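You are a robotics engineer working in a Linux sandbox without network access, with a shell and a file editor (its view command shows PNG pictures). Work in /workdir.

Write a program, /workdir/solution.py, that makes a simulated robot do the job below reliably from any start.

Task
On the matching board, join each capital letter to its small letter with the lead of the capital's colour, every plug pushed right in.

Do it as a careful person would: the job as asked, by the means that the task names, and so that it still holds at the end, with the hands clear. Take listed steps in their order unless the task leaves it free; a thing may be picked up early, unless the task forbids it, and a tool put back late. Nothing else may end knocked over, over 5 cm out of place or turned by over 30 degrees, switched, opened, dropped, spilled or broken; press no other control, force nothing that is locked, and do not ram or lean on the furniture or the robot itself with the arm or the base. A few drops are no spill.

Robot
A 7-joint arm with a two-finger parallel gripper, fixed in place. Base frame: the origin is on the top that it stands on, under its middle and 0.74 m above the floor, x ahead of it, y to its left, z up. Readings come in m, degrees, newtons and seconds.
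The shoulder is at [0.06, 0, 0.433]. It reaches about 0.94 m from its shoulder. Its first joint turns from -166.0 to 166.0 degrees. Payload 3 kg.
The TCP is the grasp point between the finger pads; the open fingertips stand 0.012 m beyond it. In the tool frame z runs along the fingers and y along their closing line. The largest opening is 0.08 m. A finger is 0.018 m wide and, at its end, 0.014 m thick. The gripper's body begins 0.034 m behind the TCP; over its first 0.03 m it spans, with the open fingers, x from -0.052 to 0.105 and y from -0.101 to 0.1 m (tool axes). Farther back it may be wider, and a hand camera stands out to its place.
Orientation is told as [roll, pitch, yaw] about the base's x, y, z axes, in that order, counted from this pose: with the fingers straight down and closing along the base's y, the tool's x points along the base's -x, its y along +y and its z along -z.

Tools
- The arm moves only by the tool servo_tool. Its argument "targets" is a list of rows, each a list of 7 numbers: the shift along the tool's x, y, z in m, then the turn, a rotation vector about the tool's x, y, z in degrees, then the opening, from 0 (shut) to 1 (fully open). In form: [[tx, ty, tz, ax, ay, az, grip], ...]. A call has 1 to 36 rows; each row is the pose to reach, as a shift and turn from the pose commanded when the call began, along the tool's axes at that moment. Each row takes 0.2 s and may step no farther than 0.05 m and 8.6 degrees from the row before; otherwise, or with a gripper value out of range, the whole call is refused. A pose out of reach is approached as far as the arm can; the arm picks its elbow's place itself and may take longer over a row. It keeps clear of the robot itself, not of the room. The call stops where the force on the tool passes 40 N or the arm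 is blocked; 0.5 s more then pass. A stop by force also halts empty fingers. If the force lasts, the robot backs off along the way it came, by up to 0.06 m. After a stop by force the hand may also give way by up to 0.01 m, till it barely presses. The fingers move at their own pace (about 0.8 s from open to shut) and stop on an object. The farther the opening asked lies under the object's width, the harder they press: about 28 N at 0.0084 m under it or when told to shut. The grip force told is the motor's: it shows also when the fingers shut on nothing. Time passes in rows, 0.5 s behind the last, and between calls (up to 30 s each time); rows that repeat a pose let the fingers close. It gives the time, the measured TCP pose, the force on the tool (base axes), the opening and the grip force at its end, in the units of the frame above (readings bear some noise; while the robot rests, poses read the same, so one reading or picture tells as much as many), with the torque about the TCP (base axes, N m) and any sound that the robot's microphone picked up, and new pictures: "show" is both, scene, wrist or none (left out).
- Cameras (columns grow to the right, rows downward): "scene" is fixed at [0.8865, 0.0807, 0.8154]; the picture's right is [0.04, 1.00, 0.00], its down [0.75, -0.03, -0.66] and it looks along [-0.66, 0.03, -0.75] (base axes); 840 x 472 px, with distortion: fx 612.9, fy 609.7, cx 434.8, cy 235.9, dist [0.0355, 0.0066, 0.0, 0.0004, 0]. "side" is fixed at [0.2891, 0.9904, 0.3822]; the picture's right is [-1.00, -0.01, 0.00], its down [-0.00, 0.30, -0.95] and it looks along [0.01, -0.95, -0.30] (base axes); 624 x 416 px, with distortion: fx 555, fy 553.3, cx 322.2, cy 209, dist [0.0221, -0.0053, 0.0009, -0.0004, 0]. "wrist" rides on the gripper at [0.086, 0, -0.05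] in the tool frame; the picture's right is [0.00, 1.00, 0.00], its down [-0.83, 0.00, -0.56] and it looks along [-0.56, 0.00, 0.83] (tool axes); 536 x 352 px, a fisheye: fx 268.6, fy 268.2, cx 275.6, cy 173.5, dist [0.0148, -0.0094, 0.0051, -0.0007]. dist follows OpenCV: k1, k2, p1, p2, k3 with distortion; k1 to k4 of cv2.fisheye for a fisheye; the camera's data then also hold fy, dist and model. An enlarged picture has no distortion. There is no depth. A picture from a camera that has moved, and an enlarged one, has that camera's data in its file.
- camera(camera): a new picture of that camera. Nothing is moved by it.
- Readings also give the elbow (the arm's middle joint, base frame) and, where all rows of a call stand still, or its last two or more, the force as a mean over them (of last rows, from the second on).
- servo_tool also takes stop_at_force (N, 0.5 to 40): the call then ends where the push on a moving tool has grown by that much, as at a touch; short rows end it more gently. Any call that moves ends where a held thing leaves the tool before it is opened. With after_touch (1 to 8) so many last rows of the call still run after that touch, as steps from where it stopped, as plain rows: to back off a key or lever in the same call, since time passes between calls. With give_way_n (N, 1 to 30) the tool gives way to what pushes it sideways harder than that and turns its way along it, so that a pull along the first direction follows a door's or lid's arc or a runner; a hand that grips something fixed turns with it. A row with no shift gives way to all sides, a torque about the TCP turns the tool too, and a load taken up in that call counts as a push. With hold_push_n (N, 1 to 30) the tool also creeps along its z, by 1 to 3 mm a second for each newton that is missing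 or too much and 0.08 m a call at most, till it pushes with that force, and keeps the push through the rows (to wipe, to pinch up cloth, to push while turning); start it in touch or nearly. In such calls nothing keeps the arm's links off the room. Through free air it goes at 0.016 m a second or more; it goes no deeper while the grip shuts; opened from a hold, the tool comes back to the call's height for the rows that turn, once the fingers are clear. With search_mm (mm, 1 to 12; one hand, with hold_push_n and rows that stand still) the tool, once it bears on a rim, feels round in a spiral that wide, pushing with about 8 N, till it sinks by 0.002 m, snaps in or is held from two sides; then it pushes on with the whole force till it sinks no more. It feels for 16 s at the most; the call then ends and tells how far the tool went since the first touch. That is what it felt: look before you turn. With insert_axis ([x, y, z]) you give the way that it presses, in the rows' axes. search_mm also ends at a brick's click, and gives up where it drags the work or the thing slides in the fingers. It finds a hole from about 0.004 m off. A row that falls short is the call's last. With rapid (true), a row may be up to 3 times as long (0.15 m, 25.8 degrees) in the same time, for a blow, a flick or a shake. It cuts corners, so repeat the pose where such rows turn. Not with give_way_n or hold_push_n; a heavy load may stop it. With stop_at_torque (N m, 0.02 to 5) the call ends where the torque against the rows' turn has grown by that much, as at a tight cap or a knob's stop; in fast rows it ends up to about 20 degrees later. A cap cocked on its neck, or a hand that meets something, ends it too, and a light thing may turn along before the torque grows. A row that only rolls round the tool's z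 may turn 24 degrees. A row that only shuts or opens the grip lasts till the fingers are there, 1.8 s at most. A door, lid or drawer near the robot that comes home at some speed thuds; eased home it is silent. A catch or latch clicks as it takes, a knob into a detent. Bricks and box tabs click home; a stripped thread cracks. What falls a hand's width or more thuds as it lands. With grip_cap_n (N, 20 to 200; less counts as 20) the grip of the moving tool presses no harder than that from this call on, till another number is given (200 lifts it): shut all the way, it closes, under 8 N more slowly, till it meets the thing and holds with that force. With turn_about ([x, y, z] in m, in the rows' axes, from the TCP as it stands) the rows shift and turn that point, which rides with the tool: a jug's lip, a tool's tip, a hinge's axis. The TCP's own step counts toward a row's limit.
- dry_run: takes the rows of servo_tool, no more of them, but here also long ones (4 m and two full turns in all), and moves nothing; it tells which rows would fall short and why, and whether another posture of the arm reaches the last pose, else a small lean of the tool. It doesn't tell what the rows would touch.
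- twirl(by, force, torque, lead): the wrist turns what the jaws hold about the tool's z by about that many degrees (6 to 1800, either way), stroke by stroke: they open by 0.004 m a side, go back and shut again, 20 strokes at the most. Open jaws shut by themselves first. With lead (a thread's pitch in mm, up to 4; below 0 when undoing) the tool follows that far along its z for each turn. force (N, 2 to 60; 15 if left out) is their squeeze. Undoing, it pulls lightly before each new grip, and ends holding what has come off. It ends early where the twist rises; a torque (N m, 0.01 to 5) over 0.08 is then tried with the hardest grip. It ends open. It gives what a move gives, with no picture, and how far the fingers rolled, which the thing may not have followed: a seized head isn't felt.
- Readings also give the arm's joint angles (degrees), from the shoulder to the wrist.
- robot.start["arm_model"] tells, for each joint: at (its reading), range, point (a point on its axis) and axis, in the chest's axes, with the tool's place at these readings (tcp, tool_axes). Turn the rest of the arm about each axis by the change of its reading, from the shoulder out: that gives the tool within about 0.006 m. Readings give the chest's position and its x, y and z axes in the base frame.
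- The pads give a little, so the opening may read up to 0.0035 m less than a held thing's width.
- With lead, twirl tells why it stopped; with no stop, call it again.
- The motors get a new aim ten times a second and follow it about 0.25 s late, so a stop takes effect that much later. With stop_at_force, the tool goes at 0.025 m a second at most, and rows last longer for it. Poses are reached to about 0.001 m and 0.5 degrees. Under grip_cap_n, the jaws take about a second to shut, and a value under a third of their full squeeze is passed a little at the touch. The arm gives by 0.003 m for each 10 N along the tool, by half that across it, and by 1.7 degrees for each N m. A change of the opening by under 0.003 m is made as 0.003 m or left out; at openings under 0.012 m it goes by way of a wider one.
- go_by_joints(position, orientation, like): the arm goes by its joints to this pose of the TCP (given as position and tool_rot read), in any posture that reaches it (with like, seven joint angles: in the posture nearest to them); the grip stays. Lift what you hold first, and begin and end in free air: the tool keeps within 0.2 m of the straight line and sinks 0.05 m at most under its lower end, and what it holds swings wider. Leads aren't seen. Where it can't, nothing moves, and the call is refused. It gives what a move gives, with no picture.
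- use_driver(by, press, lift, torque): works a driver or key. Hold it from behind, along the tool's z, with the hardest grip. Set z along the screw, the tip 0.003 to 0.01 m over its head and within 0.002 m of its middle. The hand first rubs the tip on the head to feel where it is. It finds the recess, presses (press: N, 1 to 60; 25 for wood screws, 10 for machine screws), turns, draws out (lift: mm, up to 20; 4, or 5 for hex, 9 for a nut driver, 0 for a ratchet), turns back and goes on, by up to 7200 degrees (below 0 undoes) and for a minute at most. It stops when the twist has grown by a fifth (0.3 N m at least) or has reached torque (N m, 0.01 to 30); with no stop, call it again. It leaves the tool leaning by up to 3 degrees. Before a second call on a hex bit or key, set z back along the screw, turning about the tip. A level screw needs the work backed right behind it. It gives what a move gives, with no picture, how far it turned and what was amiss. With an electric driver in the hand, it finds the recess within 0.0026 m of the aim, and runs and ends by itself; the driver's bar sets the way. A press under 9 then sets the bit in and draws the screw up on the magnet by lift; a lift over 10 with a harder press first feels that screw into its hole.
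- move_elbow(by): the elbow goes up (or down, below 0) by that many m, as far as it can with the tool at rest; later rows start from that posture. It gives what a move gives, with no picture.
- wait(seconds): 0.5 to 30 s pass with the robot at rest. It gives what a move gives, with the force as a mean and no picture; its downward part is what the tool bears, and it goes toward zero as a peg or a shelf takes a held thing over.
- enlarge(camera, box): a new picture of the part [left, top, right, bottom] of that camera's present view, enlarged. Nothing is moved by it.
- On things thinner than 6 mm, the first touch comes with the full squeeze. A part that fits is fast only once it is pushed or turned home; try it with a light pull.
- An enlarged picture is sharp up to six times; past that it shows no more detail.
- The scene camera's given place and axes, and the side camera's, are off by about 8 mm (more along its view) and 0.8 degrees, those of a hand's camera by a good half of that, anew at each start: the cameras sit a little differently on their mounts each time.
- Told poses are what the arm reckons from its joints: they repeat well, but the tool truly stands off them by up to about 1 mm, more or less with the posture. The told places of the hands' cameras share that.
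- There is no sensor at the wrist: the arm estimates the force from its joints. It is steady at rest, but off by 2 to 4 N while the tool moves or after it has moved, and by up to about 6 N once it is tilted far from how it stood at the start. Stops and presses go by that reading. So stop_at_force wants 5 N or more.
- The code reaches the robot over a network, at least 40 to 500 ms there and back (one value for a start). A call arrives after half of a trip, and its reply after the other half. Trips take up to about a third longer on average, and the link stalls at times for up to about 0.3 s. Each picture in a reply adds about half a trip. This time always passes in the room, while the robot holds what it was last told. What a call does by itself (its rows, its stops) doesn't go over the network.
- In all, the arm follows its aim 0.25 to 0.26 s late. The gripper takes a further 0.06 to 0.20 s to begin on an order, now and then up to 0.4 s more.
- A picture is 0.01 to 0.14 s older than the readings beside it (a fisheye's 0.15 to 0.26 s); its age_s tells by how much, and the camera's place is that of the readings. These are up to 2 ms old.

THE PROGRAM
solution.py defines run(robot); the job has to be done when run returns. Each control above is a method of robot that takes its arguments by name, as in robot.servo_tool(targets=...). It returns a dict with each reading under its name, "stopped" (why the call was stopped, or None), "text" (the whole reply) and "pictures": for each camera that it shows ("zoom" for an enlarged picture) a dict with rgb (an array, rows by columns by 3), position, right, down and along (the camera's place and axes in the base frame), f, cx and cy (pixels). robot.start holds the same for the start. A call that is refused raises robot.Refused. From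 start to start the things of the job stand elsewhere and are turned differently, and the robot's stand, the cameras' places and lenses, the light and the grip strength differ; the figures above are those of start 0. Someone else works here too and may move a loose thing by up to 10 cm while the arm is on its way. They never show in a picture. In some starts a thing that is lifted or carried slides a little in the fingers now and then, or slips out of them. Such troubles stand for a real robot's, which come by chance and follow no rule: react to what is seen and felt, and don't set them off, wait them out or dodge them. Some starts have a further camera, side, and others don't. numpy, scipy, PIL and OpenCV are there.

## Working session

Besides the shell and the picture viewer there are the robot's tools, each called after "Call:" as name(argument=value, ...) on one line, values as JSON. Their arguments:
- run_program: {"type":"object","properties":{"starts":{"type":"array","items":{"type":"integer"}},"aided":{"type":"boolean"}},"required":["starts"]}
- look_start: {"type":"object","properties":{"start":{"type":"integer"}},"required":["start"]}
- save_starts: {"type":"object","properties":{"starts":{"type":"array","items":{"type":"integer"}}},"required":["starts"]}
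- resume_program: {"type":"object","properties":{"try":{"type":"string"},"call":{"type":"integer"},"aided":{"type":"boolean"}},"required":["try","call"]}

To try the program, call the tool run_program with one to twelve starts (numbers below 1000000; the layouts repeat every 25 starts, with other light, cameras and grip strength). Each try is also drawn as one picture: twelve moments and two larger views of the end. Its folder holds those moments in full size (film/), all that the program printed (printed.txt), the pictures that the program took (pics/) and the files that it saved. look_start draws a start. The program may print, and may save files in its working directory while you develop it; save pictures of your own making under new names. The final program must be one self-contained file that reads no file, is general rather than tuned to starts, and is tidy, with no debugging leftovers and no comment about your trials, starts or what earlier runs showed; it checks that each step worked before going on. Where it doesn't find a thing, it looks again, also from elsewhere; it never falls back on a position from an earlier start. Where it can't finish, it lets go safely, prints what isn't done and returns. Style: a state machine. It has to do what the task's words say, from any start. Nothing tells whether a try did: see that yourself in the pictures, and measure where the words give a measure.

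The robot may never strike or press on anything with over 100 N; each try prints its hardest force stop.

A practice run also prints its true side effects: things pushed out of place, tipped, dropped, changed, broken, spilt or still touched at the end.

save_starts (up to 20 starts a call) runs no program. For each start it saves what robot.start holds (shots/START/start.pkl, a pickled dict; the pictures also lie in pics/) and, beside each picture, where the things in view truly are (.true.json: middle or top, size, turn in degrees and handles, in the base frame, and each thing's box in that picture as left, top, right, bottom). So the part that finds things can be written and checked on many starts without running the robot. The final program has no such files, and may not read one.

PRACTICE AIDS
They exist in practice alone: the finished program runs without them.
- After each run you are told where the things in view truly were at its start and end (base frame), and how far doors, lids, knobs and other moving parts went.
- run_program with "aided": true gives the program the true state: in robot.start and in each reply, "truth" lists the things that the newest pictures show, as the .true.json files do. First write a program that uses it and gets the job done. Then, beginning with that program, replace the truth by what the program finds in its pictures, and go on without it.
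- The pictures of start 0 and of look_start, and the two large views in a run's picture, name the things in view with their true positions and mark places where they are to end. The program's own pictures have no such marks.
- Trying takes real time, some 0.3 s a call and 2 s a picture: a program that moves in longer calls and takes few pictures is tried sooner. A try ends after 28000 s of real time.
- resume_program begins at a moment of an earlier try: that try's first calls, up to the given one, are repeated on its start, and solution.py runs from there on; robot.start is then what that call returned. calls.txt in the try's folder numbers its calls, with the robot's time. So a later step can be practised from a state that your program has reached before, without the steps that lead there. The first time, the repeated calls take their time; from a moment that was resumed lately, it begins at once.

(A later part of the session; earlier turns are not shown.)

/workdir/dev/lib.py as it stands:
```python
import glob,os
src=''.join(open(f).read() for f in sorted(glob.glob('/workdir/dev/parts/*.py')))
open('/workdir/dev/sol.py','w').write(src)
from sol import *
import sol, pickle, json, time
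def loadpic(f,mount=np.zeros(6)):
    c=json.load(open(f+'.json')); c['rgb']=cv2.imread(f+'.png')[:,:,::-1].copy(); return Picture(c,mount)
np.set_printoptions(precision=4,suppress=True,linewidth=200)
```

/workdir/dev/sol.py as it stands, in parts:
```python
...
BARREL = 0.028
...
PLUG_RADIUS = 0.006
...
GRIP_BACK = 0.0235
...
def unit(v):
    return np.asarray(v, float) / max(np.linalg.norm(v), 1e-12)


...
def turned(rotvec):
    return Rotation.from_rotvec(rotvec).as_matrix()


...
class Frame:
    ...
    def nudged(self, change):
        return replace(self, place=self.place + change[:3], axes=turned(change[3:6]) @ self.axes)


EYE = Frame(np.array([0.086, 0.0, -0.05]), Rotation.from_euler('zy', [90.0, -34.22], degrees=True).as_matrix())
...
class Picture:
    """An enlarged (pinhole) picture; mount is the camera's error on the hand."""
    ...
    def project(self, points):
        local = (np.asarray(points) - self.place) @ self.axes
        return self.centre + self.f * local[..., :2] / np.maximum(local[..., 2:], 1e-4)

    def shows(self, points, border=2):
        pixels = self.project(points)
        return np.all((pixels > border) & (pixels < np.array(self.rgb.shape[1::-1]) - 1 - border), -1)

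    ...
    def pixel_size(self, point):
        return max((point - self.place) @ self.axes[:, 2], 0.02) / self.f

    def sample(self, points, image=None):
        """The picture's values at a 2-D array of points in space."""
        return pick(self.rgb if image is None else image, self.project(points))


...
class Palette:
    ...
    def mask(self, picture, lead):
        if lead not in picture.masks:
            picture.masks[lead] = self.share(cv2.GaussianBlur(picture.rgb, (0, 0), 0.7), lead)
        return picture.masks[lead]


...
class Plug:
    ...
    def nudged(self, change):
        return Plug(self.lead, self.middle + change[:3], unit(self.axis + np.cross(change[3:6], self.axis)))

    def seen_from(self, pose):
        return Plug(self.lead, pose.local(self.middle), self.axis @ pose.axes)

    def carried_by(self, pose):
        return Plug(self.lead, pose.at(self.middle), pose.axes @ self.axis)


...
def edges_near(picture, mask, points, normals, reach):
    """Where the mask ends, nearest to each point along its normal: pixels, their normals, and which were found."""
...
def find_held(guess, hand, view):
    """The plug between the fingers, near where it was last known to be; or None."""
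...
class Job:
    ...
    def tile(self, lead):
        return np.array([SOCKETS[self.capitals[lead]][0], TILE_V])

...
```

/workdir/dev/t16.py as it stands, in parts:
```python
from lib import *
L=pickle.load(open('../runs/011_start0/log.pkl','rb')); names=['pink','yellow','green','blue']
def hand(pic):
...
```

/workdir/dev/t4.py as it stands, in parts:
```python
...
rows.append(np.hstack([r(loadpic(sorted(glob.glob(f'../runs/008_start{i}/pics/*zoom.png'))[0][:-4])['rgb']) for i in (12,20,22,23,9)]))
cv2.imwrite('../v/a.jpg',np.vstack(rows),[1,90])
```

View /workdir/v/a.jpg

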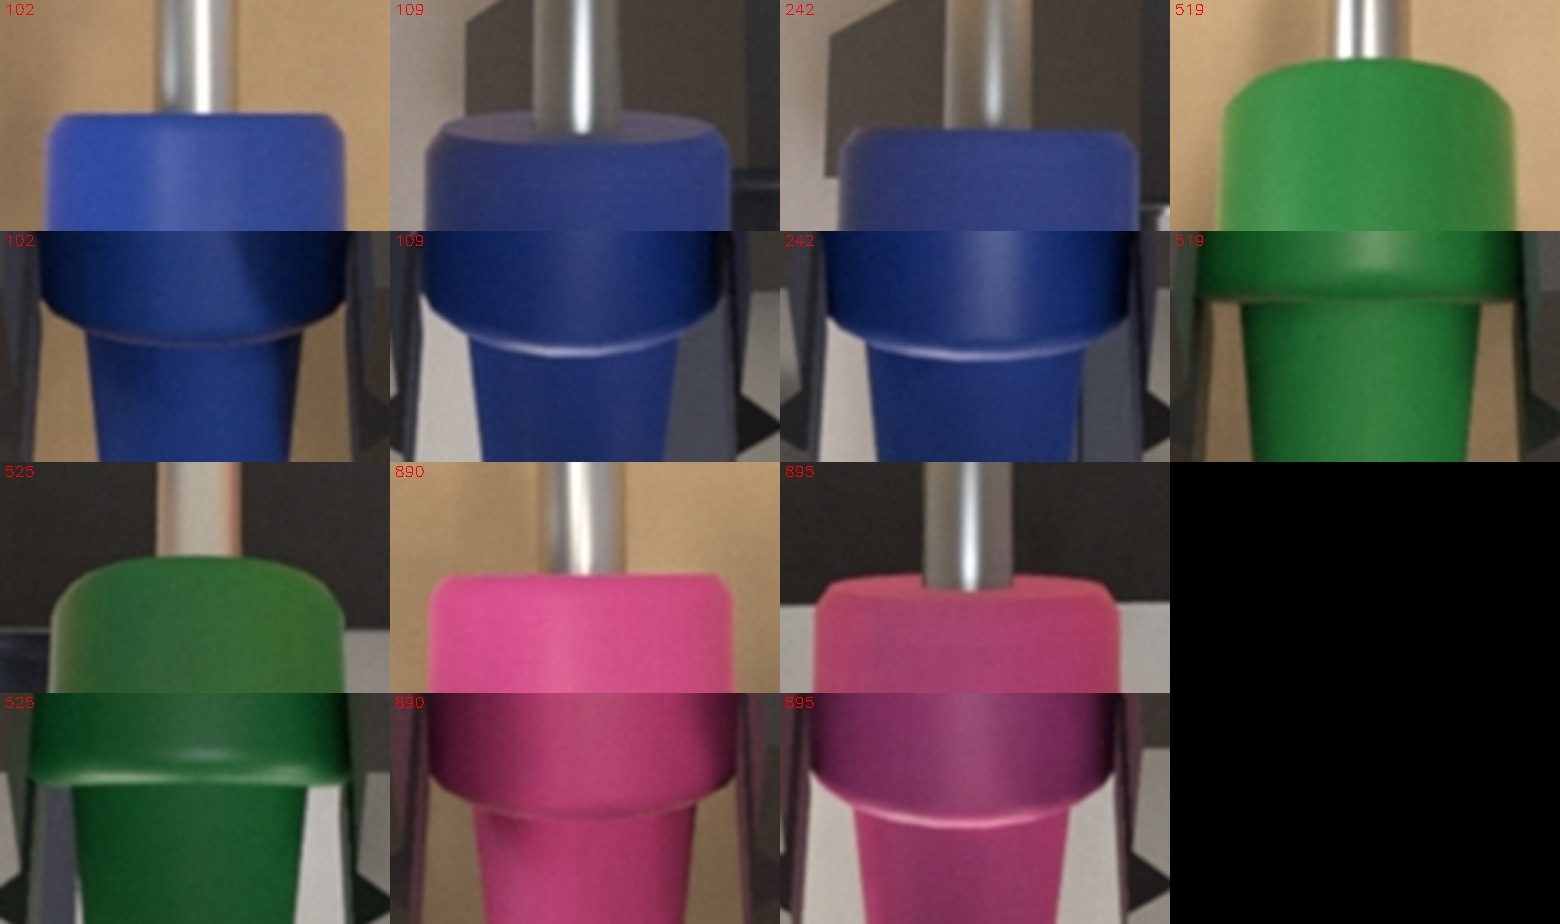

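```bash
cd /workdir/dev; cat > heldset.py <<'EOF'
from lib import *
import glob,os
names=['pink','yellow','green','blue']
def hand_of(pic):
    A=Rotation.from_matrix(np.column_stack([pic['right'],pic['down'],pic['along']])).as_matrix()@EYE.axes.T
    return Frame(np.array(pic['position'])-A@EYE.place,A)
def unplain(o):
    if isinstance(o,tuple) and len(o)==3 and isinstance(o[0],str) and o[0]=='obj':
        x=object.__new__(getattr(sol,o[1])); x.__dict__.update(unplain(o[2])); return x
    if isinstance(o,Counter): return o
    if isinstance(o,dict): return {k:unplain(v) for k,v in o.items()}
    if isinstance(o,list): return [unplain(v) for v in o]
    return o
def load(run,who=('measure_held',)):
    L=pickle.load(open('/workdir/runs/%s/log.pkl'%run,'rb'))
    fs=sorted(glob.glob('/workdir/runs/%s/pics/*_zoom.png'%run),key=lambda f:int(os.path.basename(f).split('_')[0]))
    fs=iter(fs); out=[]; job=None
    for e in L:
        if e['who']=='state': job=e['job']
        if 'pic' not in e: continue
        f=next(fs)
        if who is None or e['who'] in who:
            e=dict(e,file=f,job=unplain(pickle.loads(job)),hand=hand_of(e['pic']))
            e['picture']=Picture(dict(e['pic'],rgb=cv2.imread(f)[:,:,::-1].copy()),e['mount']); out.append(e)
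    return out
def true_plug(e,p):
    T=[t for t in e['truth'] or [] if t['name']==names[e['lead']]+' plug']
    return min(T,key=lambda t:np.linalg.norm(p.at(0.012)-t['centre'])) if T else None
EOF
cat > t18.py <<'EOF'
from heldset import *
PIN_RADIUS=0.00175; CHAMFER=0.0007
def silhouette(plug, picture, shape):
    swell, r0, r1, barrel = shape
    across = unit(np.cross(plug.axis, plug.middle - picture.place))
    near = np.cross(plug.axis, across)
    reach = (picture.place - plug.middle) @ near
    backs = np.concatenate([np.linspace(0.0015, 0.026, 20), barrel + np.linspace(0.003, 0.008, 5)])
    radii = np.where(backs < barrel, PLUG_RADIUS, r0 + (r1-r0) * (backs - barrel)/0.01) + swell
    points, normals = [], []
    for side in (-1, 1):
        lean = radii[:, None] / reach
        points.append(plug.at(backs) + radii[:, None] * (side * across * np.sqrt(1 - lean ** 2) + near * lean))
        normals.append(np.tile(side * across, (len(backs), 1)))
    def rim(back, radius, offs, side):
        offs=np.array(offs)[:,None]
        return plug.at(back) + offs * across + side * np.sqrt(radius ** 2 - offs ** 2) * near
    hidden = (plug.at(0.0) - picture.place) @ plug.axis > 0
    face = PLUG_RADIUS - CHAMFER
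    offs = np.linspace(0.0025, 0.0047, 7); offs=np.r_[-offs,offs]
    front = [rim(-swell, face, offs, 1 if hidden else -1), rim(-swell, face if hidden else PIN_RADIUS, np.linspace(-0.001, 0.001, 5), 1)]
    points += front; normals.append(np.tile(plug.axis, (19, 1)))
    side = 1 if (plug.at(barrel) - picture.place) @ plug.axis < 0 else -1
    points.append(rim(barrel+swell, face, [-0.0049,-0.0047,-0.0045,0.0045,0.0047,0.0049], side)); normals.append(np.tile(-plug.axis, (6, 1)))
    return np.concatenate(points), np.concatenate(normals)
def sharp_edges(picture, points, normals, reach):
    steps = np.linspace(-reach, reach, 41)
    along = np.cross(normals, unit(points.mean(0) - picture.place))
    probes = points[:, None] + normals[:, None] * steps[:, None]
    profile = np.mean([picture.sample(probes + along[:, None] * off) for off in (-0.00015, 0, 0.00015)], axis=0)
    change = np.linalg.norm(np.diff(ndimage.gaussian_filter1d(profile, 0.00008 / (steps[1] - steps[0]), axis=1), axis=1), axis=-1)
    weights = np.maximum(change - 0.6 * change.max(1, keepdims=True), 0)
    mids=(steps[1:]+steps[:-1])/2
    weights*=np.abs(mids-mids[change.argmax(1)][:,None])<0.00025
    at = weights @ mids / np.maximum(weights.sum(1),1e-9)
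    pixels = picture.project(points + normals * at[:, None])
    out = picture.project(points + 0.001 * normals) - picture.project(points)
    strength=change.max(1)/(steps[1]-steps[0])/1000
    return pixels, out / np.linalg.norm(out, axis=1, keepdims=True), (strength>40) & picture.shows(points)&(np.abs(at)<0.85*reach)
SHAPE=[0,0.004,0.00275,0.028]
def fit_held(start, picture, mask, hand, guess, shape=SHAPE):
    x=np.zeros(7); side=hand.axes[:,1]; depth=np.cross(side,guess.axis)
    sil=lambda x: silhouette(start.nudged(x),picture,[x[6]+shape[0],*shape[1:]])
    for k,reach in enumerate((0.003,0.0012,0.0006,0.0004)):
        pixels,out,found = edges_near(picture,mask,*sil(x),reach) if k<2 else sharp_edges(picture,*sil(x),reach)
        def misses(x): return ((picture.project(sil(x)[0])-pixels)*out).sum(1)*found*picture.pixel_size(start.middle)
        def errors(x):
            s=misses(x)/(0.12*reach); p=start.nudged(x)
            return np.concatenate([s/(1+(s/2)**2)**0.35,[x[6]/0.00003,(p.at(GRIP_BACK)-guess.at(GRIP_BACK))@depth/0.002,p.axis@depth/0.3]])
        x=least_squares(errors,x,x_scale=[0.001]*3+[0.05]*3+[0.001],max_nfev=15,ftol=1e-4).x
    return start.nudged(x),x[6],misses(x),found,pixels
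if __name__=='__main__':
  D=load('011_start0'); ims=[]
  for e in D:
    pic,hand=e['picture'],e['hand']; mask=e['job']['palette'].mask(pic,e['lead'])
    guess=Plug(e['lead'],*e['held']).carried_by(hand); side=hand.axes[:,1]
    p0=find_held(guess,hand,(pic,mask))
    if p0 is None: print(e['n'],None); continue
    best=None
    for d in (-12,0,12):
        g=p0.at(GRIP_BACK); ax=turned(np.radians(d)*side)@p0.axis
        r=fit_held(Plug(0,g+(GRIP_BACK-BARREL/2)*ax,ax),pic,mask,hand,guess)
        c=np.sum(np.where(r[3],np.minimum((r[2]/0.00008)**2,1),1))
        if best is None or c<best[0]: best=(c,r)
    p,sw,m,found,px=best[1]; h=p.seen_from(hand); t=true_plug(e,p)
    print('%4d %-6s %-6s a%5.1f tilt %5.1f true %s'%(e['n'],e['state'],names[e['lead']],np.degrees(np.arctan2(h.axis[2],h.axis[0])),90-p.dip,t and t['tilt']),'grip',np.round(h.at(GRIP_BACK)*1000,2),'err',t and np.round((p.at(0.012)-t['centre'])@hand.axes*1000,1),'swell %.3f cost %.0f'%(sw*1000,best[0]), 'rel %.2f %.2f back %.2f'%(np.median(m[[20,21,45,46]])*1000,np.median(m[[23,24,48,49]])*1000,np.median(m[-6:])*1000))
EOF
python3 t18.py
```

```text
  41 grasp  blue   a 50.4 tilt  89.8 true 96 grip [-8.54  0.08  5.83] err [-2.8 -0.9  1.1] swell 0.015 cost 40 rel -0.06 0.02 back -0.01
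  87 grasp  blue   a 52.2 tilt  88.0 true 90 grip [-7.26  0.14  6.26] err [-0.5  0.4  0.7] swell 0.015 cost 33 rel -0.09 -0.03 back 0.00
  92 align  blue   a 49.9 tilt   1.2 true 8 grip [-8.91  0.18  7.11] err [-2.8  0.9  1.7] swell 0.049 cost 51 rel -0.05 0.05 back 0.10
  96 align  blue   a 48.9 tilt   1.3 true 8 grip [-9.37  0.15  7.35] err [-3.2  1.   1.8] swell 0.072 cost 45 rel -0.06 0.04 back 0.09
 102 push   blue   a 49.0 tilt   1.2 true 8 grip [-9.41  0.15  7.36] err [-3.7  1.2  2.3] swell 0.076 cost 44 rel -0.05 0.03 back 0.06
 108 push   blue   a 49.0 tilt   1.3 true 8 grip [-9.38  0.16  7.34] err [-3.8  1.1  1.2] swell 0.069 cost 43 rel -0.06 0.03 back 0.08
 160 grasp  blue   a 51.9 tilt  88.0 true 90 grip [-7.29  0.1   6.06] err [-0.7 -0.7 -0.4] swell 0.012 cost 29 rel -0.10 -0.04 back -0.01
 206 grasp  blue   a 53.5 tilt  86.8 true 90 grip [-7.5   0.07  5.9 ] err [-1.4  0.3 -0.3] swell 0.028 cost 33 rel -0.10 -0.03 back 0.00
 211 align  blue   a 51.0 tilt   0.4 true 1 grip [-7.54  0.12  6.08] err [-1.3  0.8  0.3] swell 0.067 cost 40 rel -0.16 -0.03 back 0.03
 215 align  blue   a 50.2 tilt   1.0 true 2 grip [-7.3   0.12  5.96] err [-0.5  0.9 -0. ] swell 0.039 cost 30 rel -0.05 0.01 back 0.01
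 221 push   blue   a 50.4 tilt   1.0 true 1 grip [-7.34  0.1   5.99] err [-0.4  0.9 -0.3] swell 0.036 cost 29 rel -0.05 0.01 back 0.01
 227 push   blue   a 50.2 tilt   1.2 true 2 grip [-7.21  0.1   5.9 ] err [-0.4  1.1  0.1] swell 0.023 cost 28 rel -0.06 0.02 back 0.00
 271 grasp  blue   a 53.0 tilt  87.4 true 95 grip [-11.78   0.29   2.77] err [-3.6 -1.   1.4] swell -0.012 cost 54 rel -0.11 0.00 back 0.00
 317 grasp  blue   a 52.8 tilt  87.7 true 90 grip [-7.84  0.12  5.6 ] err [-0.1  0.1  0.2] swell 0.018 cost 31 rel -0.09 -0.03 back 0.00
 322 align  blue   a 45.5 tilt   4.8 true 4 grip [-7.3   0.25  7.21] err [0.3 1.6 0. ] swell 0.005 cost 43 rel -0.20 -0.11 back -0.02
 326 align  blue   a 49.2 tilt   1.1 true 4 grip [-8.12  0.18  7.62] err [-1.   1.3  0.7] swell 0.042 cost 39 rel -0.10 -0.03 back -0.10
 332 push   blue   a 49.0 tilt   1.3 true 4 grip [-7.85  0.16  7.36] err [-1.3  1.2  0. ] swell 0.060 cost 41 rel -0.09 0.01 back 0.09
 338 push   blue   a 49.0 tilt   1.5 true 4 grip [-7.83  0.16  7.36] err [-1.5  1.4  0.5] swell 0.047 cost 31 rel -0.06 0.00 back 0.08
 373 grasp  green  a 50.2 tilt  90.1 true 93 grip [-7.9   0.13  5.72] err [-0.2  0.1  1.1] swell 0.034 cost 32 rel -0.07 -0.02 back 0.03
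 378 align  green  a 44.5 tilt   5.7 true 6 grip [-7.56  0.05  5.86] err [-0.7  0.7 -0.1] swell 0.028 cost 32 rel -0.10 -0.04 back -0.01
 382 align  green  a 49.7 tilt   0.4 true 6 grip [-9.42  0.16  6.47] err [-3.2  1.1  1.7] swell 0.053 cost 42 rel -0.06 0.02 back 0.02
 388 push   green  a 49.5 tilt   0.7 true 6 grip [-9.71  0.15  6.64] err [-2.9  1.   1.7] swell 0.080 cost 40 rel -0.05 0.02 back 0.01
 394 push   green  a 49.6 tilt   0.6 true 6 grip [-9.76  0.16  6.63] err [-2.8  1.2  1.3] swell 0.071 cost 41 rel -0.07 0.01 back 0.01
 440 grasp  green  a 36.8 tilt  73.5 true 74 grip [-10.83   0.13   1.96] err [-3.6  0.2  1. ] swell 0.024 cost 50 rel 0.00 0.00 back 0.00
 473 grasp  green  a 68.6 tilt  71.3 true 72 grip [0.28 0.09 3.05] err [0.3 0.8 0.3] swell -0.112 cost 41 rel -0.24 -0.17 back -0.04
 478 align  green  a 62.8 tilt  13.1 true 17 grip [-3.46 -0.14  5.93] err [-2.4  1.2  2.2] swell 0.050 cost 44 rel -0.02 0.00 back 0.00
 482 align  green  a 63.2 tilt  13.2 true 17 grip [-2.7  -0.07  5.17] err [-1.5  0.5  1.4] swell 0.049 cost 51 rel -0.01 0.02 back 0.00/workdir/dev/t18.py:13: RuntimeWarning: invalid value encountered in sqrt
  points.append(plug.at(backs) + radii[:, None] * (side * across * np.sqrt(1 - lean ** 2) + near * lean))
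Traceback (most recent call last):
  File "/workdir/dev/t18.py", line 62, in <module>
    r=fit_held(Plug(0,g+(GRIP_BACK-BARREL/2)*ax,ax),pic,mask,hand,guess)
  File "/workdir/dev/t18.py", line 50, in fit_held
    x=least_squares(errors,x,x_scale=[0.001]*3+[0.05]*3+[0.001],max_nfev=15,ftol=1e-4).x
      ~~~~~~~~~~~~~^^^^^^^^^^^^^^^^^^^^^^^^^^^^^^^^^^^^^^^^^^^^^^^^^^^^^^^^^^^^^^^^^^^
ValueError: Residuals are not finite in the initial point.
```

```bash
cd /workdir/dev; cat > t19.py <<'EOF'
from t18 import *
D=[e for e in load('011_start0') if e['n'] in (87,96,382,482,847,271)]; ims=[]
for e in D:
    pic,hand=e['picture'],e['hand']; mask=e['job']['palette'].mask(pic,e['lead'])
    guess=Plug(e['lead'],*e['held']).carried_by(hand); side=hand.axes[:,1]
    p0=find_held(guess,hand,(pic,mask))
    p,sw,m,found,px=fit_held(p0,pic,mask,hand,guess)
    S=3
    im=cv2.resize(np.uint8(np.clip(pic.rgb[:,:,::-1]*1.4,0,255)),None,fx=S,fy=S,interpolation=cv2.INTER_CUBIC)
    for q,f in zip(px,found): cv2.circle(im,tuple(np.int32((q+.5)*S)),2,(0,255,255) if f else (0,0,255),-1)
    for q in pic.project(silhouette(p,pic,[sw,*SHAPE[1:]])[0]): cv2.circle(im,tuple(np.int32((q+.5)*S)),1,(255,255,255),-1)
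    c=pic.project(p.at(0))*S; c=np.int32(c)
    mk=cv2.resize(np.uint8(mask*255),None,fx=S,fy=S)[:,:,None].repeat(3,2)
    b=np.int32(pic.project(p.at(0.028))*S)
    ims.append(np.vstack([im[c[1]-70:c[1]+90,c[0]-220:c[0]+220],mk[c[1]-70:c[1]+50,c[0]-220:c[0]+220],im[b[1]-80:b[1]+120,c[0]-220:c[0]+220]]))
cv2.imwrite('../v/a.jpg',np.vstack([np.hstack(ims[:3]),np.hstack(ims[3:])]),[1,93])
EOF
python3 t19.py
```

```text
(no output)
```

View /workdir/v/a.jpg

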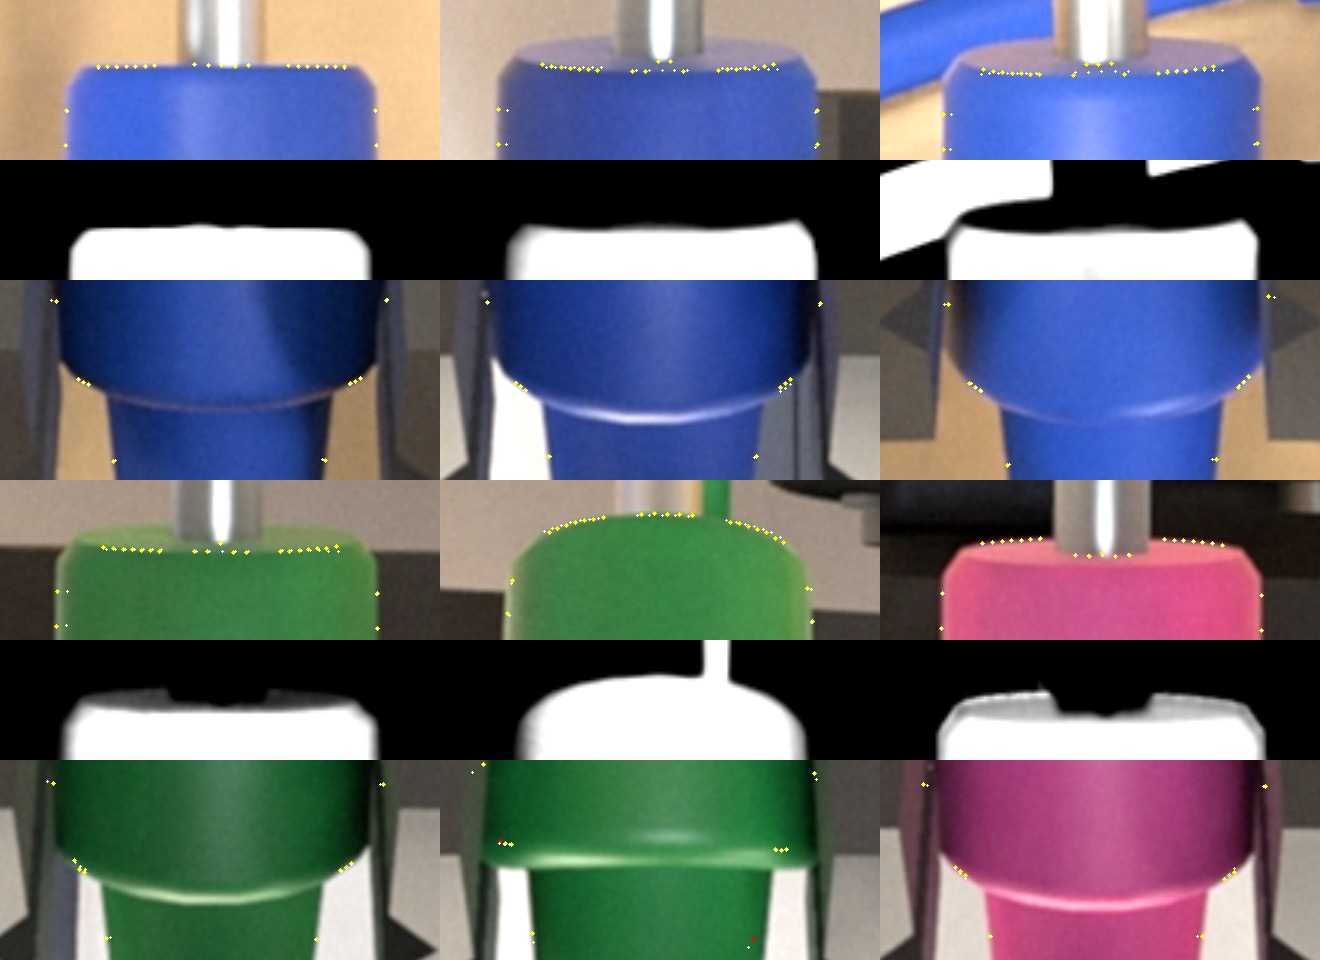

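```bash
cd /workdir/dev; cat > t18.py <<'EOF'
from heldset import *
PIN_RADIUS=0.00175; FACE=0.0053
def units(v): return v/np.linalg.norm(v,axis=-1,keepdims=True)
def contour_rows(faces):
    """Rows of (back, across, toward the eye, way out along the axis, way out across)."""
    def rim(back, radius, offs, side, out):
        return [(back, s * off, side * np.sqrt(radius ** 2 - off ** 2), out, 0.0) for off in offs for s in (-1, 1)]
    def sides(backs, radii):
        return [(back, s * r, r * r / 0.2, 0.0, s) for back, r in zip(backs, radii) for s in (-1, 1)]
    front = rim(0.0, FACE, np.linspace(0.0023, 0.0047, 9), -1 if faces > 0 else 1, 1.0) + rim(0.0, PIN_RADIUS if faces > 0 else FACE, np.linspace(0.0002, 0.0014, 4), 1, 1.0)
    return np.array(front + sides(np.linspace(0.0015, 0.009, 8), [PLUG_RADIUS] * 8)
                    + rim(BARREL, FACE, [0.0045, 0.0047, 0.0049], -1 if faces < 0 else 1, -1.0)
                    + sides(BARREL + np.linspace(0.003, 0.007, 3), 0.004 - 0.125 * np.linspace(0.003, 0.007, 3)))
CONTOURS=np.array([contour_rows(f) for f in (-1,0,1)])
FRONT=slice(0,26); REST=slice(26,None)
def contour(shoulders, axes, eye):
    facing = ((eye - shoulders) * axes).sum(1)
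    rows = CONTOURS[1 + (facing > 0) - (facing < -BARREL)]
    across = units(np.cross(axes, shoulders - eye))
    frame = np.stack([-axes, across, np.cross(axes, across)], 1)
    return shoulders[:, None] + rows[..., :3] @ frame, rows[..., 3:] @ np.stack([axes, across], 1)
def edge_strength(picture, smooth, points, normals):
    step=0.00008
    return np.linalg.norm(picture.sample(points + step * normals, smooth) - picture.sample(points - step * normals, smooth), axis=-1)
def fit_held(p0, picture, hand, guess, verbose=False):
    side=hand.axes[:,1]; eye=picture.place
    smooth=np.sqrt(cv2.GaussianBlur(picture.rgb,(0,0),0.7))
    def poses(x):
        shoulders=p0.at(0.0)+np.outer(x[:,0],p0.axis)+np.outer(x[:,1],side)
        shoulders=shoulders+x[:,2:3]*units(shoulders-eye)
        return shoulders,units(p0.axis+np.outer(np.tan(x[:,3]),np.cross(side,p0.axis))+np.outer(x[:,4],side))
    def score(x,part):
        points,normals=contour(*poses(x),eye)
        return np.sqrt(edge_strength(picture,smooth,points[:,part],normals[:,part])).mean(1)
    x=np.zeros(5)
    def search(part,**spans):
        nonlocal x
        names=['slide','off','depth','pivot','skew']
        grid=np.array(list(product(*[np.linspace(-spans[n][0],spans[n][0],spans[n][1]) if n in spans else [0.0] for n in names])))+x
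        s=score(grid,part); x=grid[s.argmax()]; return s.max()
    ALL=slice(None)
    search(FRONT,slide=(0.002,41),pivot=(0.5,57))
    search(REST,depth=(0.007,29),off=(0.0003,7),skew=(0.012,7))
    search(FRONT,slide=(0.0003,25),pivot=(0.06,25))
    search(REST,depth=(0.0015,31),off=(0.0001,7),skew=(0.004,5))
    a=search(FRONT,slide=(0.0001,11),pivot=(0.02,21)); b=search(REST,depth=(0.0005,21))
    s,ax=poses(x[None])
    return Plug(p0.lead,s[0]-BARREL/2*ax[0],ax[0]),a,b
if __name__=='__main__':
  import sys
  for run in sys.argv[1:]:
   for e in load(run):
    pic,hand=e['picture'],e['hand']; mask=e['job']['palette'].mask(pic,e['lead'])
    guess=Plug(e['lead'],*e['held']).carried_by(hand); side=hand.axes[:,1]
    p0=find_held(guess,hand,(pic,mask))
    if p0 is None: print(e['n'],None); continue
    t0=time.time(); p,a,b=fit_held(p0,pic,hand,guess); h=p.seen_from(hand); t=true_plug(e,p)
    print('%4d %-6s %-6s a%5.1f tilt %5.1f true %s'%(e['n'],e['state'],names[e['lead']],np.degrees(np.arctan2(h.axis[2],h.axis[0])),90-p.dip,t and t['tilt']),'grip',np.round(h.at(GRIP_BACK)*1000,2),'err',t and np.round((p.at(0.012)-t['centre'])@hand.axes*1000,1),'%.2f %.2f %.2fs'%(a,b,time.time()-t0))
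EOF
python3 t18.py 011_start0
```

```text
  41 grasp  blue   a 50.4 tilt  89.8 true 96 grip [-8.45  0.12  5.79] err [-2.7 -0.9  1. ] 1.27 1.60 0.03s
  87 grasp  blue   a 50.4 tilt  89.8 true 90 grip [-7.03  0.14  6.2 ] err [-0.   0.4  0.4] 1.82 1.61 0.03s
  92 align  blue   a 41.9 tilt   8.3 true 8 grip [-6.77  0.13  6.37] err [ 0.5  0.9 -0.2] 1.12 1.57 0.03s
  96 align  blue   a 49.1 tilt   1.0 true 8 grip [-9.21  0.04  7.29] err [-3.1  0.8  1.7] 1.23 1.32 0.03s
 102 push   blue   a 49.3 tilt   1.2 true 8 grip [-9.15  0.03  7.24] err [-3.5  1.   2.2] 1.24 1.33 0.03s
 108 push   blue   a 49.2 tilt   1.3 true 8 grip [-9.17  0.04  7.26] err [-3.6  0.9  1.2] 1.21 1.30 0.03s
 160 grasp  blue   a 50.1 tilt  89.8 true 90 grip [-7.09  0.13  6.02] err [-0.2 -0.6 -0.7] 1.94 1.65 0.03s
 206 grasp  blue   a 50.7 tilt  89.5 true 90 grip [-7.13  0.09  5.8 ] err [-0.6  0.4 -0.7] 1.68 1.45 0.02s
 211 align  blue   a 50.1 tilt   0.7 true 1 grip [-7.09  0.1   5.86] err [-0.7  0.9 -0. ] 1.11 1.61 0.03s
 215 align  blue   a 50.0 tilt   1.0 true 2 grip [-7.14  0.08  5.87] err [-0.3  0.9 -0.1] 1.61 1.31 0.02s
 221 push   blue   a 50.2 tilt   0.7 true 1 grip [-7.29  0.11  5.99] err [-0.3  1.  -0.4] 1.62 1.41 0.02s
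 227 push   blue   a 50.5 tilt   0.9 true 2 grip [-7.36  0.16  5.99] err [-0.6  1.2  0.2] 1.60 1.43 0.03s
 271 grasp  blue   a 44.6 tilt  95.8 true 95 grip [-9.47  0.29  2.07] err [-0.  -1.  -0.4] 1.27 1.29 0.03s
 317 grasp  blue   a 50.2 tilt  90.3 true 90 grip [-7.47  0.14  5.5 ] err [ 0.6  0.1 -0.2] 1.87 1.58 0.02s
 322 align  blue   a 45.0 tilt   5.3 true 4 grip [-7.19  0.16  7.13] err [ 0.5  1.6 -0.1] 1.36 1.50 0.03s
 326 align  blue   a 49.4 tilt   0.9 true 4 grip [-7.77  0.17  7.35] err [-0.7  1.3  0.4] 1.51 1.36 0.03s
 332 push   blue   a 49.6 tilt   0.7 true 4 grip [-7.69  0.17  7.29] err [-1.2  1.2  0. ] 1.52 1.38 0.02s
 338 push   blue   a 49.4 tilt   1.1 true 4 grip [-7.72  0.14  7.33] err [-1.5  1.4  0.6] 1.52 1.44 0.03s
 373 grasp  green  a 50.3 tilt  90.1 true 93 grip [-7.9   0.13  5.71] err [-0.2  0.   1.1] 1.63 1.72 0.03s
 378 align  green  a 43.6 tilt   6.6 true 6 grip [-7.45  0.12  5.81] err [-0.4  0.7 -0.3] 1.40 1.66 0.03s
 382 align  green  a 50.5 tilt   0.4 true 6 grip [-9.15  0.17  6.32] err [-3.1  1.2  1.6] 1.17 1.58 0.03s
 388 push   green  a 50.5 tilt   0.7 true 6 grip [-9.2   0.18  6.34] err [-2.6  1.1  1.5] 1.23 1.56 0.03s
 394 push   green  a 49.4 tilt   0.9 true 6 grip [-9.45  0.2   6.43] err [-2.5  1.3  1.1] 1.20 1.57 0.03s
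 440 grasp  green  a 37.3 tilt  72.9 true 74 grip [-7.82  0.1  -0.38] err [-0.7  0.3 -1.3] 1.22 1.21 0.03s
 473 grasp  green  a 66.8 tilt  73.0 true 72 grip [-0.51  0.12  3.44] err [-0.1  0.7  0.5] 1.61 1.37 0.03s
 478 align  green  a 62.8 tilt  13.1 true 17 grip [-2.9  -0.31  5.49] err [-1.8  1.1  1.7] 1.47 1.14 0.03s
 482 align  green  a 61.8 tilt  11.7 true 17 grip [-1.03  0.37  3.7 ] err [ 0.4  1.1 -0.2] 1.13 1.08 0.03s
 523 grasp  pink   a  7.0 tilt  67.9 true 93 grip [-3.98  0.31  1.35] err [ 4.1  1.2 -4.2] 0.36 1.06 0.02s
 553 grasp  pink   a 14.6 tilt  60.5 true 90 grip [ 3.78  0.46 -3.26] err [10.7  1.1 -8.4] 0.56 0.55 0.02s
694 None
 838 grasp  pink   a 49.9 tilt  90.1 true 90 grip [-7.05  0.22  5.72] err [-0.   0.3  0.9] 1.26 1.19 0.02s
 843 align  pink   a 44.3 tilt   5.5 true 5 grip [-6.94  0.11  5.89] err [-0.1  0.5  0.1] 1.75 1.52 0.02s
 847 align  pink   a 43.6 tilt   6.7 true 6 grip [-6.75  0.12  5.76] err [ 0.7  0.6 -0.6] 2.07 1.86 0.02s
 853 push   pink   a 44.1 tilt   5.4 true 5 grip [-6.75  0.11  5.75] err [ 0.1  1.3 -1. ] 2.03 1.89 0.03s
 859 push   pink   a 44.2 tilt   5.4 true 5 grip [-6.76  0.11  5.75] err [0.3 1.3 0.2] 2.04 1.92 0.03s
 895 grasp  pink   a 64.6 tilt  75.5 true 74 grip [-0.75 -0.    4.14] err [ 0.6 -0.   0.4] 1.16 1.14 0.02s
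 903 align  pink   a 58.8 tilt   8.8 true 11 grip [-1.09  0.16  4.61] err [-0.6  1.3 -0.2] 1.67 1.49 0.02s
 907 align  pink   a 58.8 tilt   8.6 true 11 grip [-0.96  0.12  4.53] err [0.  1.1 0.3] 1.72 1.93 0.02s
 941 grasp  yellow a 50.9 tilt  89.5 true 93 grip [-8.04  0.08  5.49] err [-1.2  0.6  0.7] 1.33 1.31 0.02s
 973 grasp  yellow a 51.2 tilt  88.6 true 89 grip [-8.83  0.13  7.17] err [-1.3 -0.2  1.2] 1.53 1.29 0.03s
1032 grasp  yellow a 51.0 tilt  89.0 true 90 grip [-5.92  0.2   7.32] err [-0.5 -0.5  1. ] 1.41 1.33 0.03s
1070 grasp  yellow a 52.3 tilt  87.7 true 90 grip [-7.92  0.04  5.96] err [-1.4  0.8  0.9] 1.49 1.31 0.03s
1105 grasp  yellow a 50.6 tilt  89.5 true 92 grip [-7.23  0.15  5.99] err [-1.8 -0.3  0.2] 1.45 1.27 0.03s
1147 grasp  yellow a 53.3 tilt  86.9 true 87 grip [-6.9  0.1  5.3] err [0.2 0.2 0.7] 1.46 1.27 0.02s
1182 grasp  yellow a 21.7 tilt  88.6 true 89 grip [-25.11   0.34   7.33] err [-8.2 -0.3  5. ] 0.98 0.93 0.03s
1215 grasp  yellow a 45.8 tilt  79.1 true 79 grip [-1.14  0.23 -1.23] err [ 0.   0.4 -1.1] 1.23 1.16 0.03s
1440 grasp  pink   a 26.5 tilt  83.8 true 83 grip [-9.72  0.09  1.67] err [ 1.9  0.2 -1. ] 1.45 1.03 0.02s
1471 grasp  pink   a 49.8 tilt  90.2 true 91 grip [-7.94  0.18  6.9 ] err [-0.7  0.  -0.7] 1.18 1.39 0.03s
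1568 grasp  pink   a 52.7 tilt  87.5 true 93 grip [-8.39  0.15  5.25] err [-1.7 -0.2  1.6] 1.05 1.12 0.02s
1573 align  pink   a 46.1 tilt   4.0 true 4 grip [-7.44  0.07  4.99] err [-0.3  0.7 -0.6] 1.74 1.43 0.02s
1577 align  pink   a 46.3 tilt   3.8 true 4 grip [-7.37  0.14  4.93] err [-0.1  0.9 -0.7] 1.30 1.88 0.03s
1583 push   pink   a 46.5 tilt   3.2 true 3 grip [-7.35  0.15  4.92] err [-0.   1.2 -0.3] 1.56 1.89 0.02s
1589 push   pink   a 46.2 tilt   3.9 true 4 grip [-7.32  0.12  4.89] err [ 0.5  1.3 -0.4] 1.32 1.91 0.02s
1624 grasp  blue   a 50.2 tilt  89.9 true 92 grip [-7.74  0.09  5.75] err [-1.5 -0.8  0.2] 1.58 1.60 0.02s
1670 grasp  blue   a 49.7 tilt  90.0 true 91 grip [-7.12  0.13  6.09] err [-1.  -0.7 -0. ] 1.77 1.66 0.02s
1719 grasp  blue   a 50.2 tilt  90.1 true 90 grip [-3.72  0.18 10.41] err [-0.8 -0.6 -0.5] 1.86 1.64 0.02s
1765 grasp  blue   a 50.6 tilt  89.5 true 90 grip [-7.49  0.11  5.76] err [-0.6 -0.6 -0.4] 1.85 1.60 0.02s
```

```bash
cd /workdir/dev; cat > t18.py <<'EOF'
from heldset import *
import sys,os
PIN_RADIUS=0.00175; FACE=float(os.environ.get('FACE',0.0053)); WB=float(os.environ.get('WB',0.5)); WP=float(os.environ.get('WP',0.05)); BL=float(os.environ.get('BL',0.028))
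def units(v): return v/np.linalg.norm(v,axis=-1,keepdims=True)
def rim(back, radius, offs, side):
    return np.array([(back, s * off, side * np.sqrt(radius ** 2 - off ** 2), 1.0, 0.0) for off in offs for s in (-1, 1)])
def sides(backs, radii):
    return np.array([(back, s * r, r * r / 0.2, 0.0, s) for back, r in zip(backs, radii) for s in (-1, 1)])
OUT=np.linspace(0.0023, 0.0046, 8); IN=np.linspace(0.0002, 0.0014, 4)
NEAR,FAR=rim(0,FACE,OUT,1),rim(0,FACE,OUT,-1)
BEFORE,FOOT=rim(0,FACE,IN,1),rim(0,PIN_RADIUS,IN,1)
WAIST=sides(np.linspace(0.0015, 0.009, 8), [PLUG_RADIUS] * 8)
TAIL=sides(BL + np.linspace(0.003, 0.007, 3), 0.004 - 0.125 * np.linspace(0.003, 0.007, 3))
CORNER=rim(BL,FACE,[0.0045,0.0047,0.0049],1)
ARC=rim(BL,FACE,np.linspace(0.0003,0.0042,9),1)
def fit_held(p0, picture, hand, guess, verbose=False):
    side=hand.axes[:,1]; eye=picture.place; depth=np.cross(side,p0.axis)
    smooth=np.sqrt(cv2.GaussianBlur(picture.rgb,(0,0),0.7))
    def poses(x):
        shoulders=p0.at(0.0)+np.outer(x[:,0],p0.axis)+np.outer(x[:,1],side)
        shoulders=shoulders+x[:,2:3]*units(shoulders-eye)
        return shoulders,units(p0.axis+np.outer(np.tan(x[:,3]),depth)+np.outer(x[:,4],side))
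    def edge(x,rows):
        shoulders,axes=poses(x)
        across = units(np.cross(axes, shoulders - eye))
        points=shoulders[:, None] + rows[:, :3] @ np.stack([-axes, across, np.cross(axes, across)], 1)
        out=0.00008*rows[:, 3:] @ np.stack([axes, across], 1)
        return np.sqrt(np.linalg.norm(picture.sample(points + out, smooth) - picture.sample(points - out, smooth), axis=-1))
    def front(x):
        shoulders,axes=poses(x); facing=(((eye-shoulders)*axes).sum(1)>0)[:,None]
        return np.maximum(edge(x,NEAR),facing*edge(x,FAR)).mean(1)+0.5*np.where(facing,edge(x,FOOT),edge(x,BEFORE)).mean(1)
    def rest(x):
        shoulders,axes=poses(x)
        off=(shoulders-GRIP_BACK*axes-guess.at(GRIP_BACK))@depth
        return 0.7*edge(x,WAIST).mean(1)+0.3*edge(x,TAIL).mean(1)+0.4*edge(x,CORNER).mean(1)+WB*edge(x,ARC).mean(1)-WP*np.log1p((off/0.001)**2)
    def search(x,score,k,span,count):
        tries=np.repeat(x[:,None],count,1); tries[:,:,k]+=np.linspace(-span,span,count)
        s=score(tries.reshape(-1,5)).reshape(len(x),count)
        return tries[np.arange(len(x)),s.argmax(1)]
    x=np.zeros((1,5)); x=search(x,lambda x:edge(x,WAIST).mean(1),1,0.0003,13)
    x=np.repeat(x,101,0); x[:,3]=np.linspace(-0.5,0.5,101)
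    x=search(x,front,0,0.002,41); x=search(x,front,0,0.0001,11)
    x=search(x,rest,2,0.012,49)
    for _ in range(2):
        x=search(x,rest,4,0.01,11); x=search(x,rest,1,0.00015,7); x=search(x,rest,2,0.0008,17)
    total=ndimage.gaussian_filter1d(front(x)+rest(x),0.8); x=x[[total.argmax()]]
    s,ax=poses(x)
    return Plug(p0.lead,s[0]-BARREL/2*ax[0],ax[0]),front(x)[0],rest(x)[0]
if __name__=='__main__':
  E=[]
  for run in sys.argv[1:]:
   for e in load(run):
    pic,hand=e['picture'],e['hand']; mask=e['job']['palette'].mask(pic,e['lead'])
    guess=Plug(e['lead'],*e['held']).carried_by(hand); side=hand.axes[:,1]
    p0=find_held(guess,hand,(pic,mask))
    if p0 is None or e['n'] in(523,553,1182): continue
    t0=time.time(); p,a,b=fit_held(p0,pic,hand,guess); h=p.seen_from(hand); t=true_plug(e,p)
    err=(p.at(0.012)-t['centre'])@hand.axes*1000; E.append((90-p.dip-t['tilt'],err@np.cross([0,1,0],h.axis)))
    if abs(E[-1][0])>float(os.environ.get('V',1.5)): print('%4d %-6s %-6s a%5.1f tilt %5.1f true %s'%(e['n'],e['state'],names[e['lead']],np.degrees(np.arctan2(h.axis[2],h.axis[0])),90-p.dip,t and t['tilt']),'grip',np.round(h.at(GRIP_BACK)*1000,2),'err',np.round(err,1),'%.2f %.2f %.2fs'%(a,b,time.time()-t0))
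  E=np.array(E); print('n',len(E),'mean',E.mean(0),'rms',np.sqrt((E**2).mean(0)))
EOF
python3 t18.py 011_start0; for o in WB=0 WB=1 WP=0 WP=0.15 FACE=0.0054 FACE=0.0055; do echo $o; env $o V=9 python3 t18.py 011_start0; done
```

```text
 326 align  blue   a 48.7 tilt   1.7 true 4 grip [-7.31  0.21  6.98] err [-0.1  1.4 -0. ] 2.27 2.75 0.12s
 332 push   blue   a 48.7 tilt   1.6 true 4 grip [-7.3   0.23  6.98] err [-0.7  1.3 -0.4] 2.28 2.81 0.13s
 338 push   blue   a 48.7 tilt   1.8 true 4 grip [-7.31  0.2   6.98] err [-0.9  1.4  0.1] 2.26 2.86 0.12s
 373 grasp  green  a 50.2 tilt  90.1 true 93 grip [-7.91  0.15  5.73] err [-0.2  0.1  1.1] 2.45 2.96 0.12s
 478 align  green  a 64.1 tilt  14.4 true 17 grip [-0.91 -0.36  3.75] err [-0.1  1.   0.1] 2.21 2.59 0.12s
 482 align  green  a 65.3 tilt  15.2 true 17 grip [-0.74 -0.24  3.55] err [ 0.   0.4 -0. ] 2.03 2.41 0.12s
 973 grasp  yellow a 52.8 tilt  86.9 true 89 grip [-9.07  0.18  7.25] err [-1.8 -0.2  1.5] 2.28 2.35 0.10s
1070 grasp  yellow a 53.9 tilt  86.1 true 90 grip [-8.17  0.01  6.03] err [-1.9  0.7  1.2] 2.21 2.43 0.11s
1105 grasp  yellow a 52.9 tilt  87.2 true 92 grip [-7.63  0.13  6.15] err [-2.6 -0.4  0.7] 2.15 2.31 0.11s
1147 grasp  yellow a 51.7 tilt  88.5 true 87 grip [-6.66  0.16  5.19] err [0.7 0.2 0.4] 2.20 2.41 0.11s
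1440 grasp  pink   a 29.8 tilt  80.4 true 83 grip [-10.83   0.09   2.01] err [ 0.5  0.2 -0. ] 1.91 1.97 0.11s
1624 grasp  blue   a 50.6 tilt  89.5 true 92 grip [-7.9   0.12  5.84] err [-1.7 -0.8  0.3] 2.36 2.85 0.11s
1670 grasp  blue   a 50.8 tilt  88.9 true 91 grip [-7.33  0.12  6.16] err [-1.3 -0.7  0.2] 2.63 2.84 0.11s
1719 grasp  blue   a 51.9 tilt  88.3 true 90 grip [-3.89  0.17 10.48] err [-1.2 -0.6 -0.2] 2.75 2.88 0.11s
1765 grasp  blue   a 52.3 tilt  87.7 true 90 grip [-7.79  0.11  5.86] err [-1.1 -0.6 -0.1] 2.72 2.91 0.11s
n 53 mean [-0.525  -0.0665] rms [1.5115 0.7775]
WB=0
n 53 mean [-0.8812 -0.2967] rms [1.9286 0.8294]
WB=1
n 53 mean [-0.3485 -0.0276] rms [1.5505 0.7888]
WP=0
n 53 mean [-0.6881 -0.1653] rms [1.793  0.8834]
WP=0.15
n 53 mean [-0.3629 -0.0262] rms [1.4446 0.6639]
FACE=0.0054
n 53 mean [-0.4748 -0.2799] rms [1.6704 0.8691]
FACE=0.0055
n 53 mean [-0.7128 -0.5496] rms [1.973  1.0729]
```

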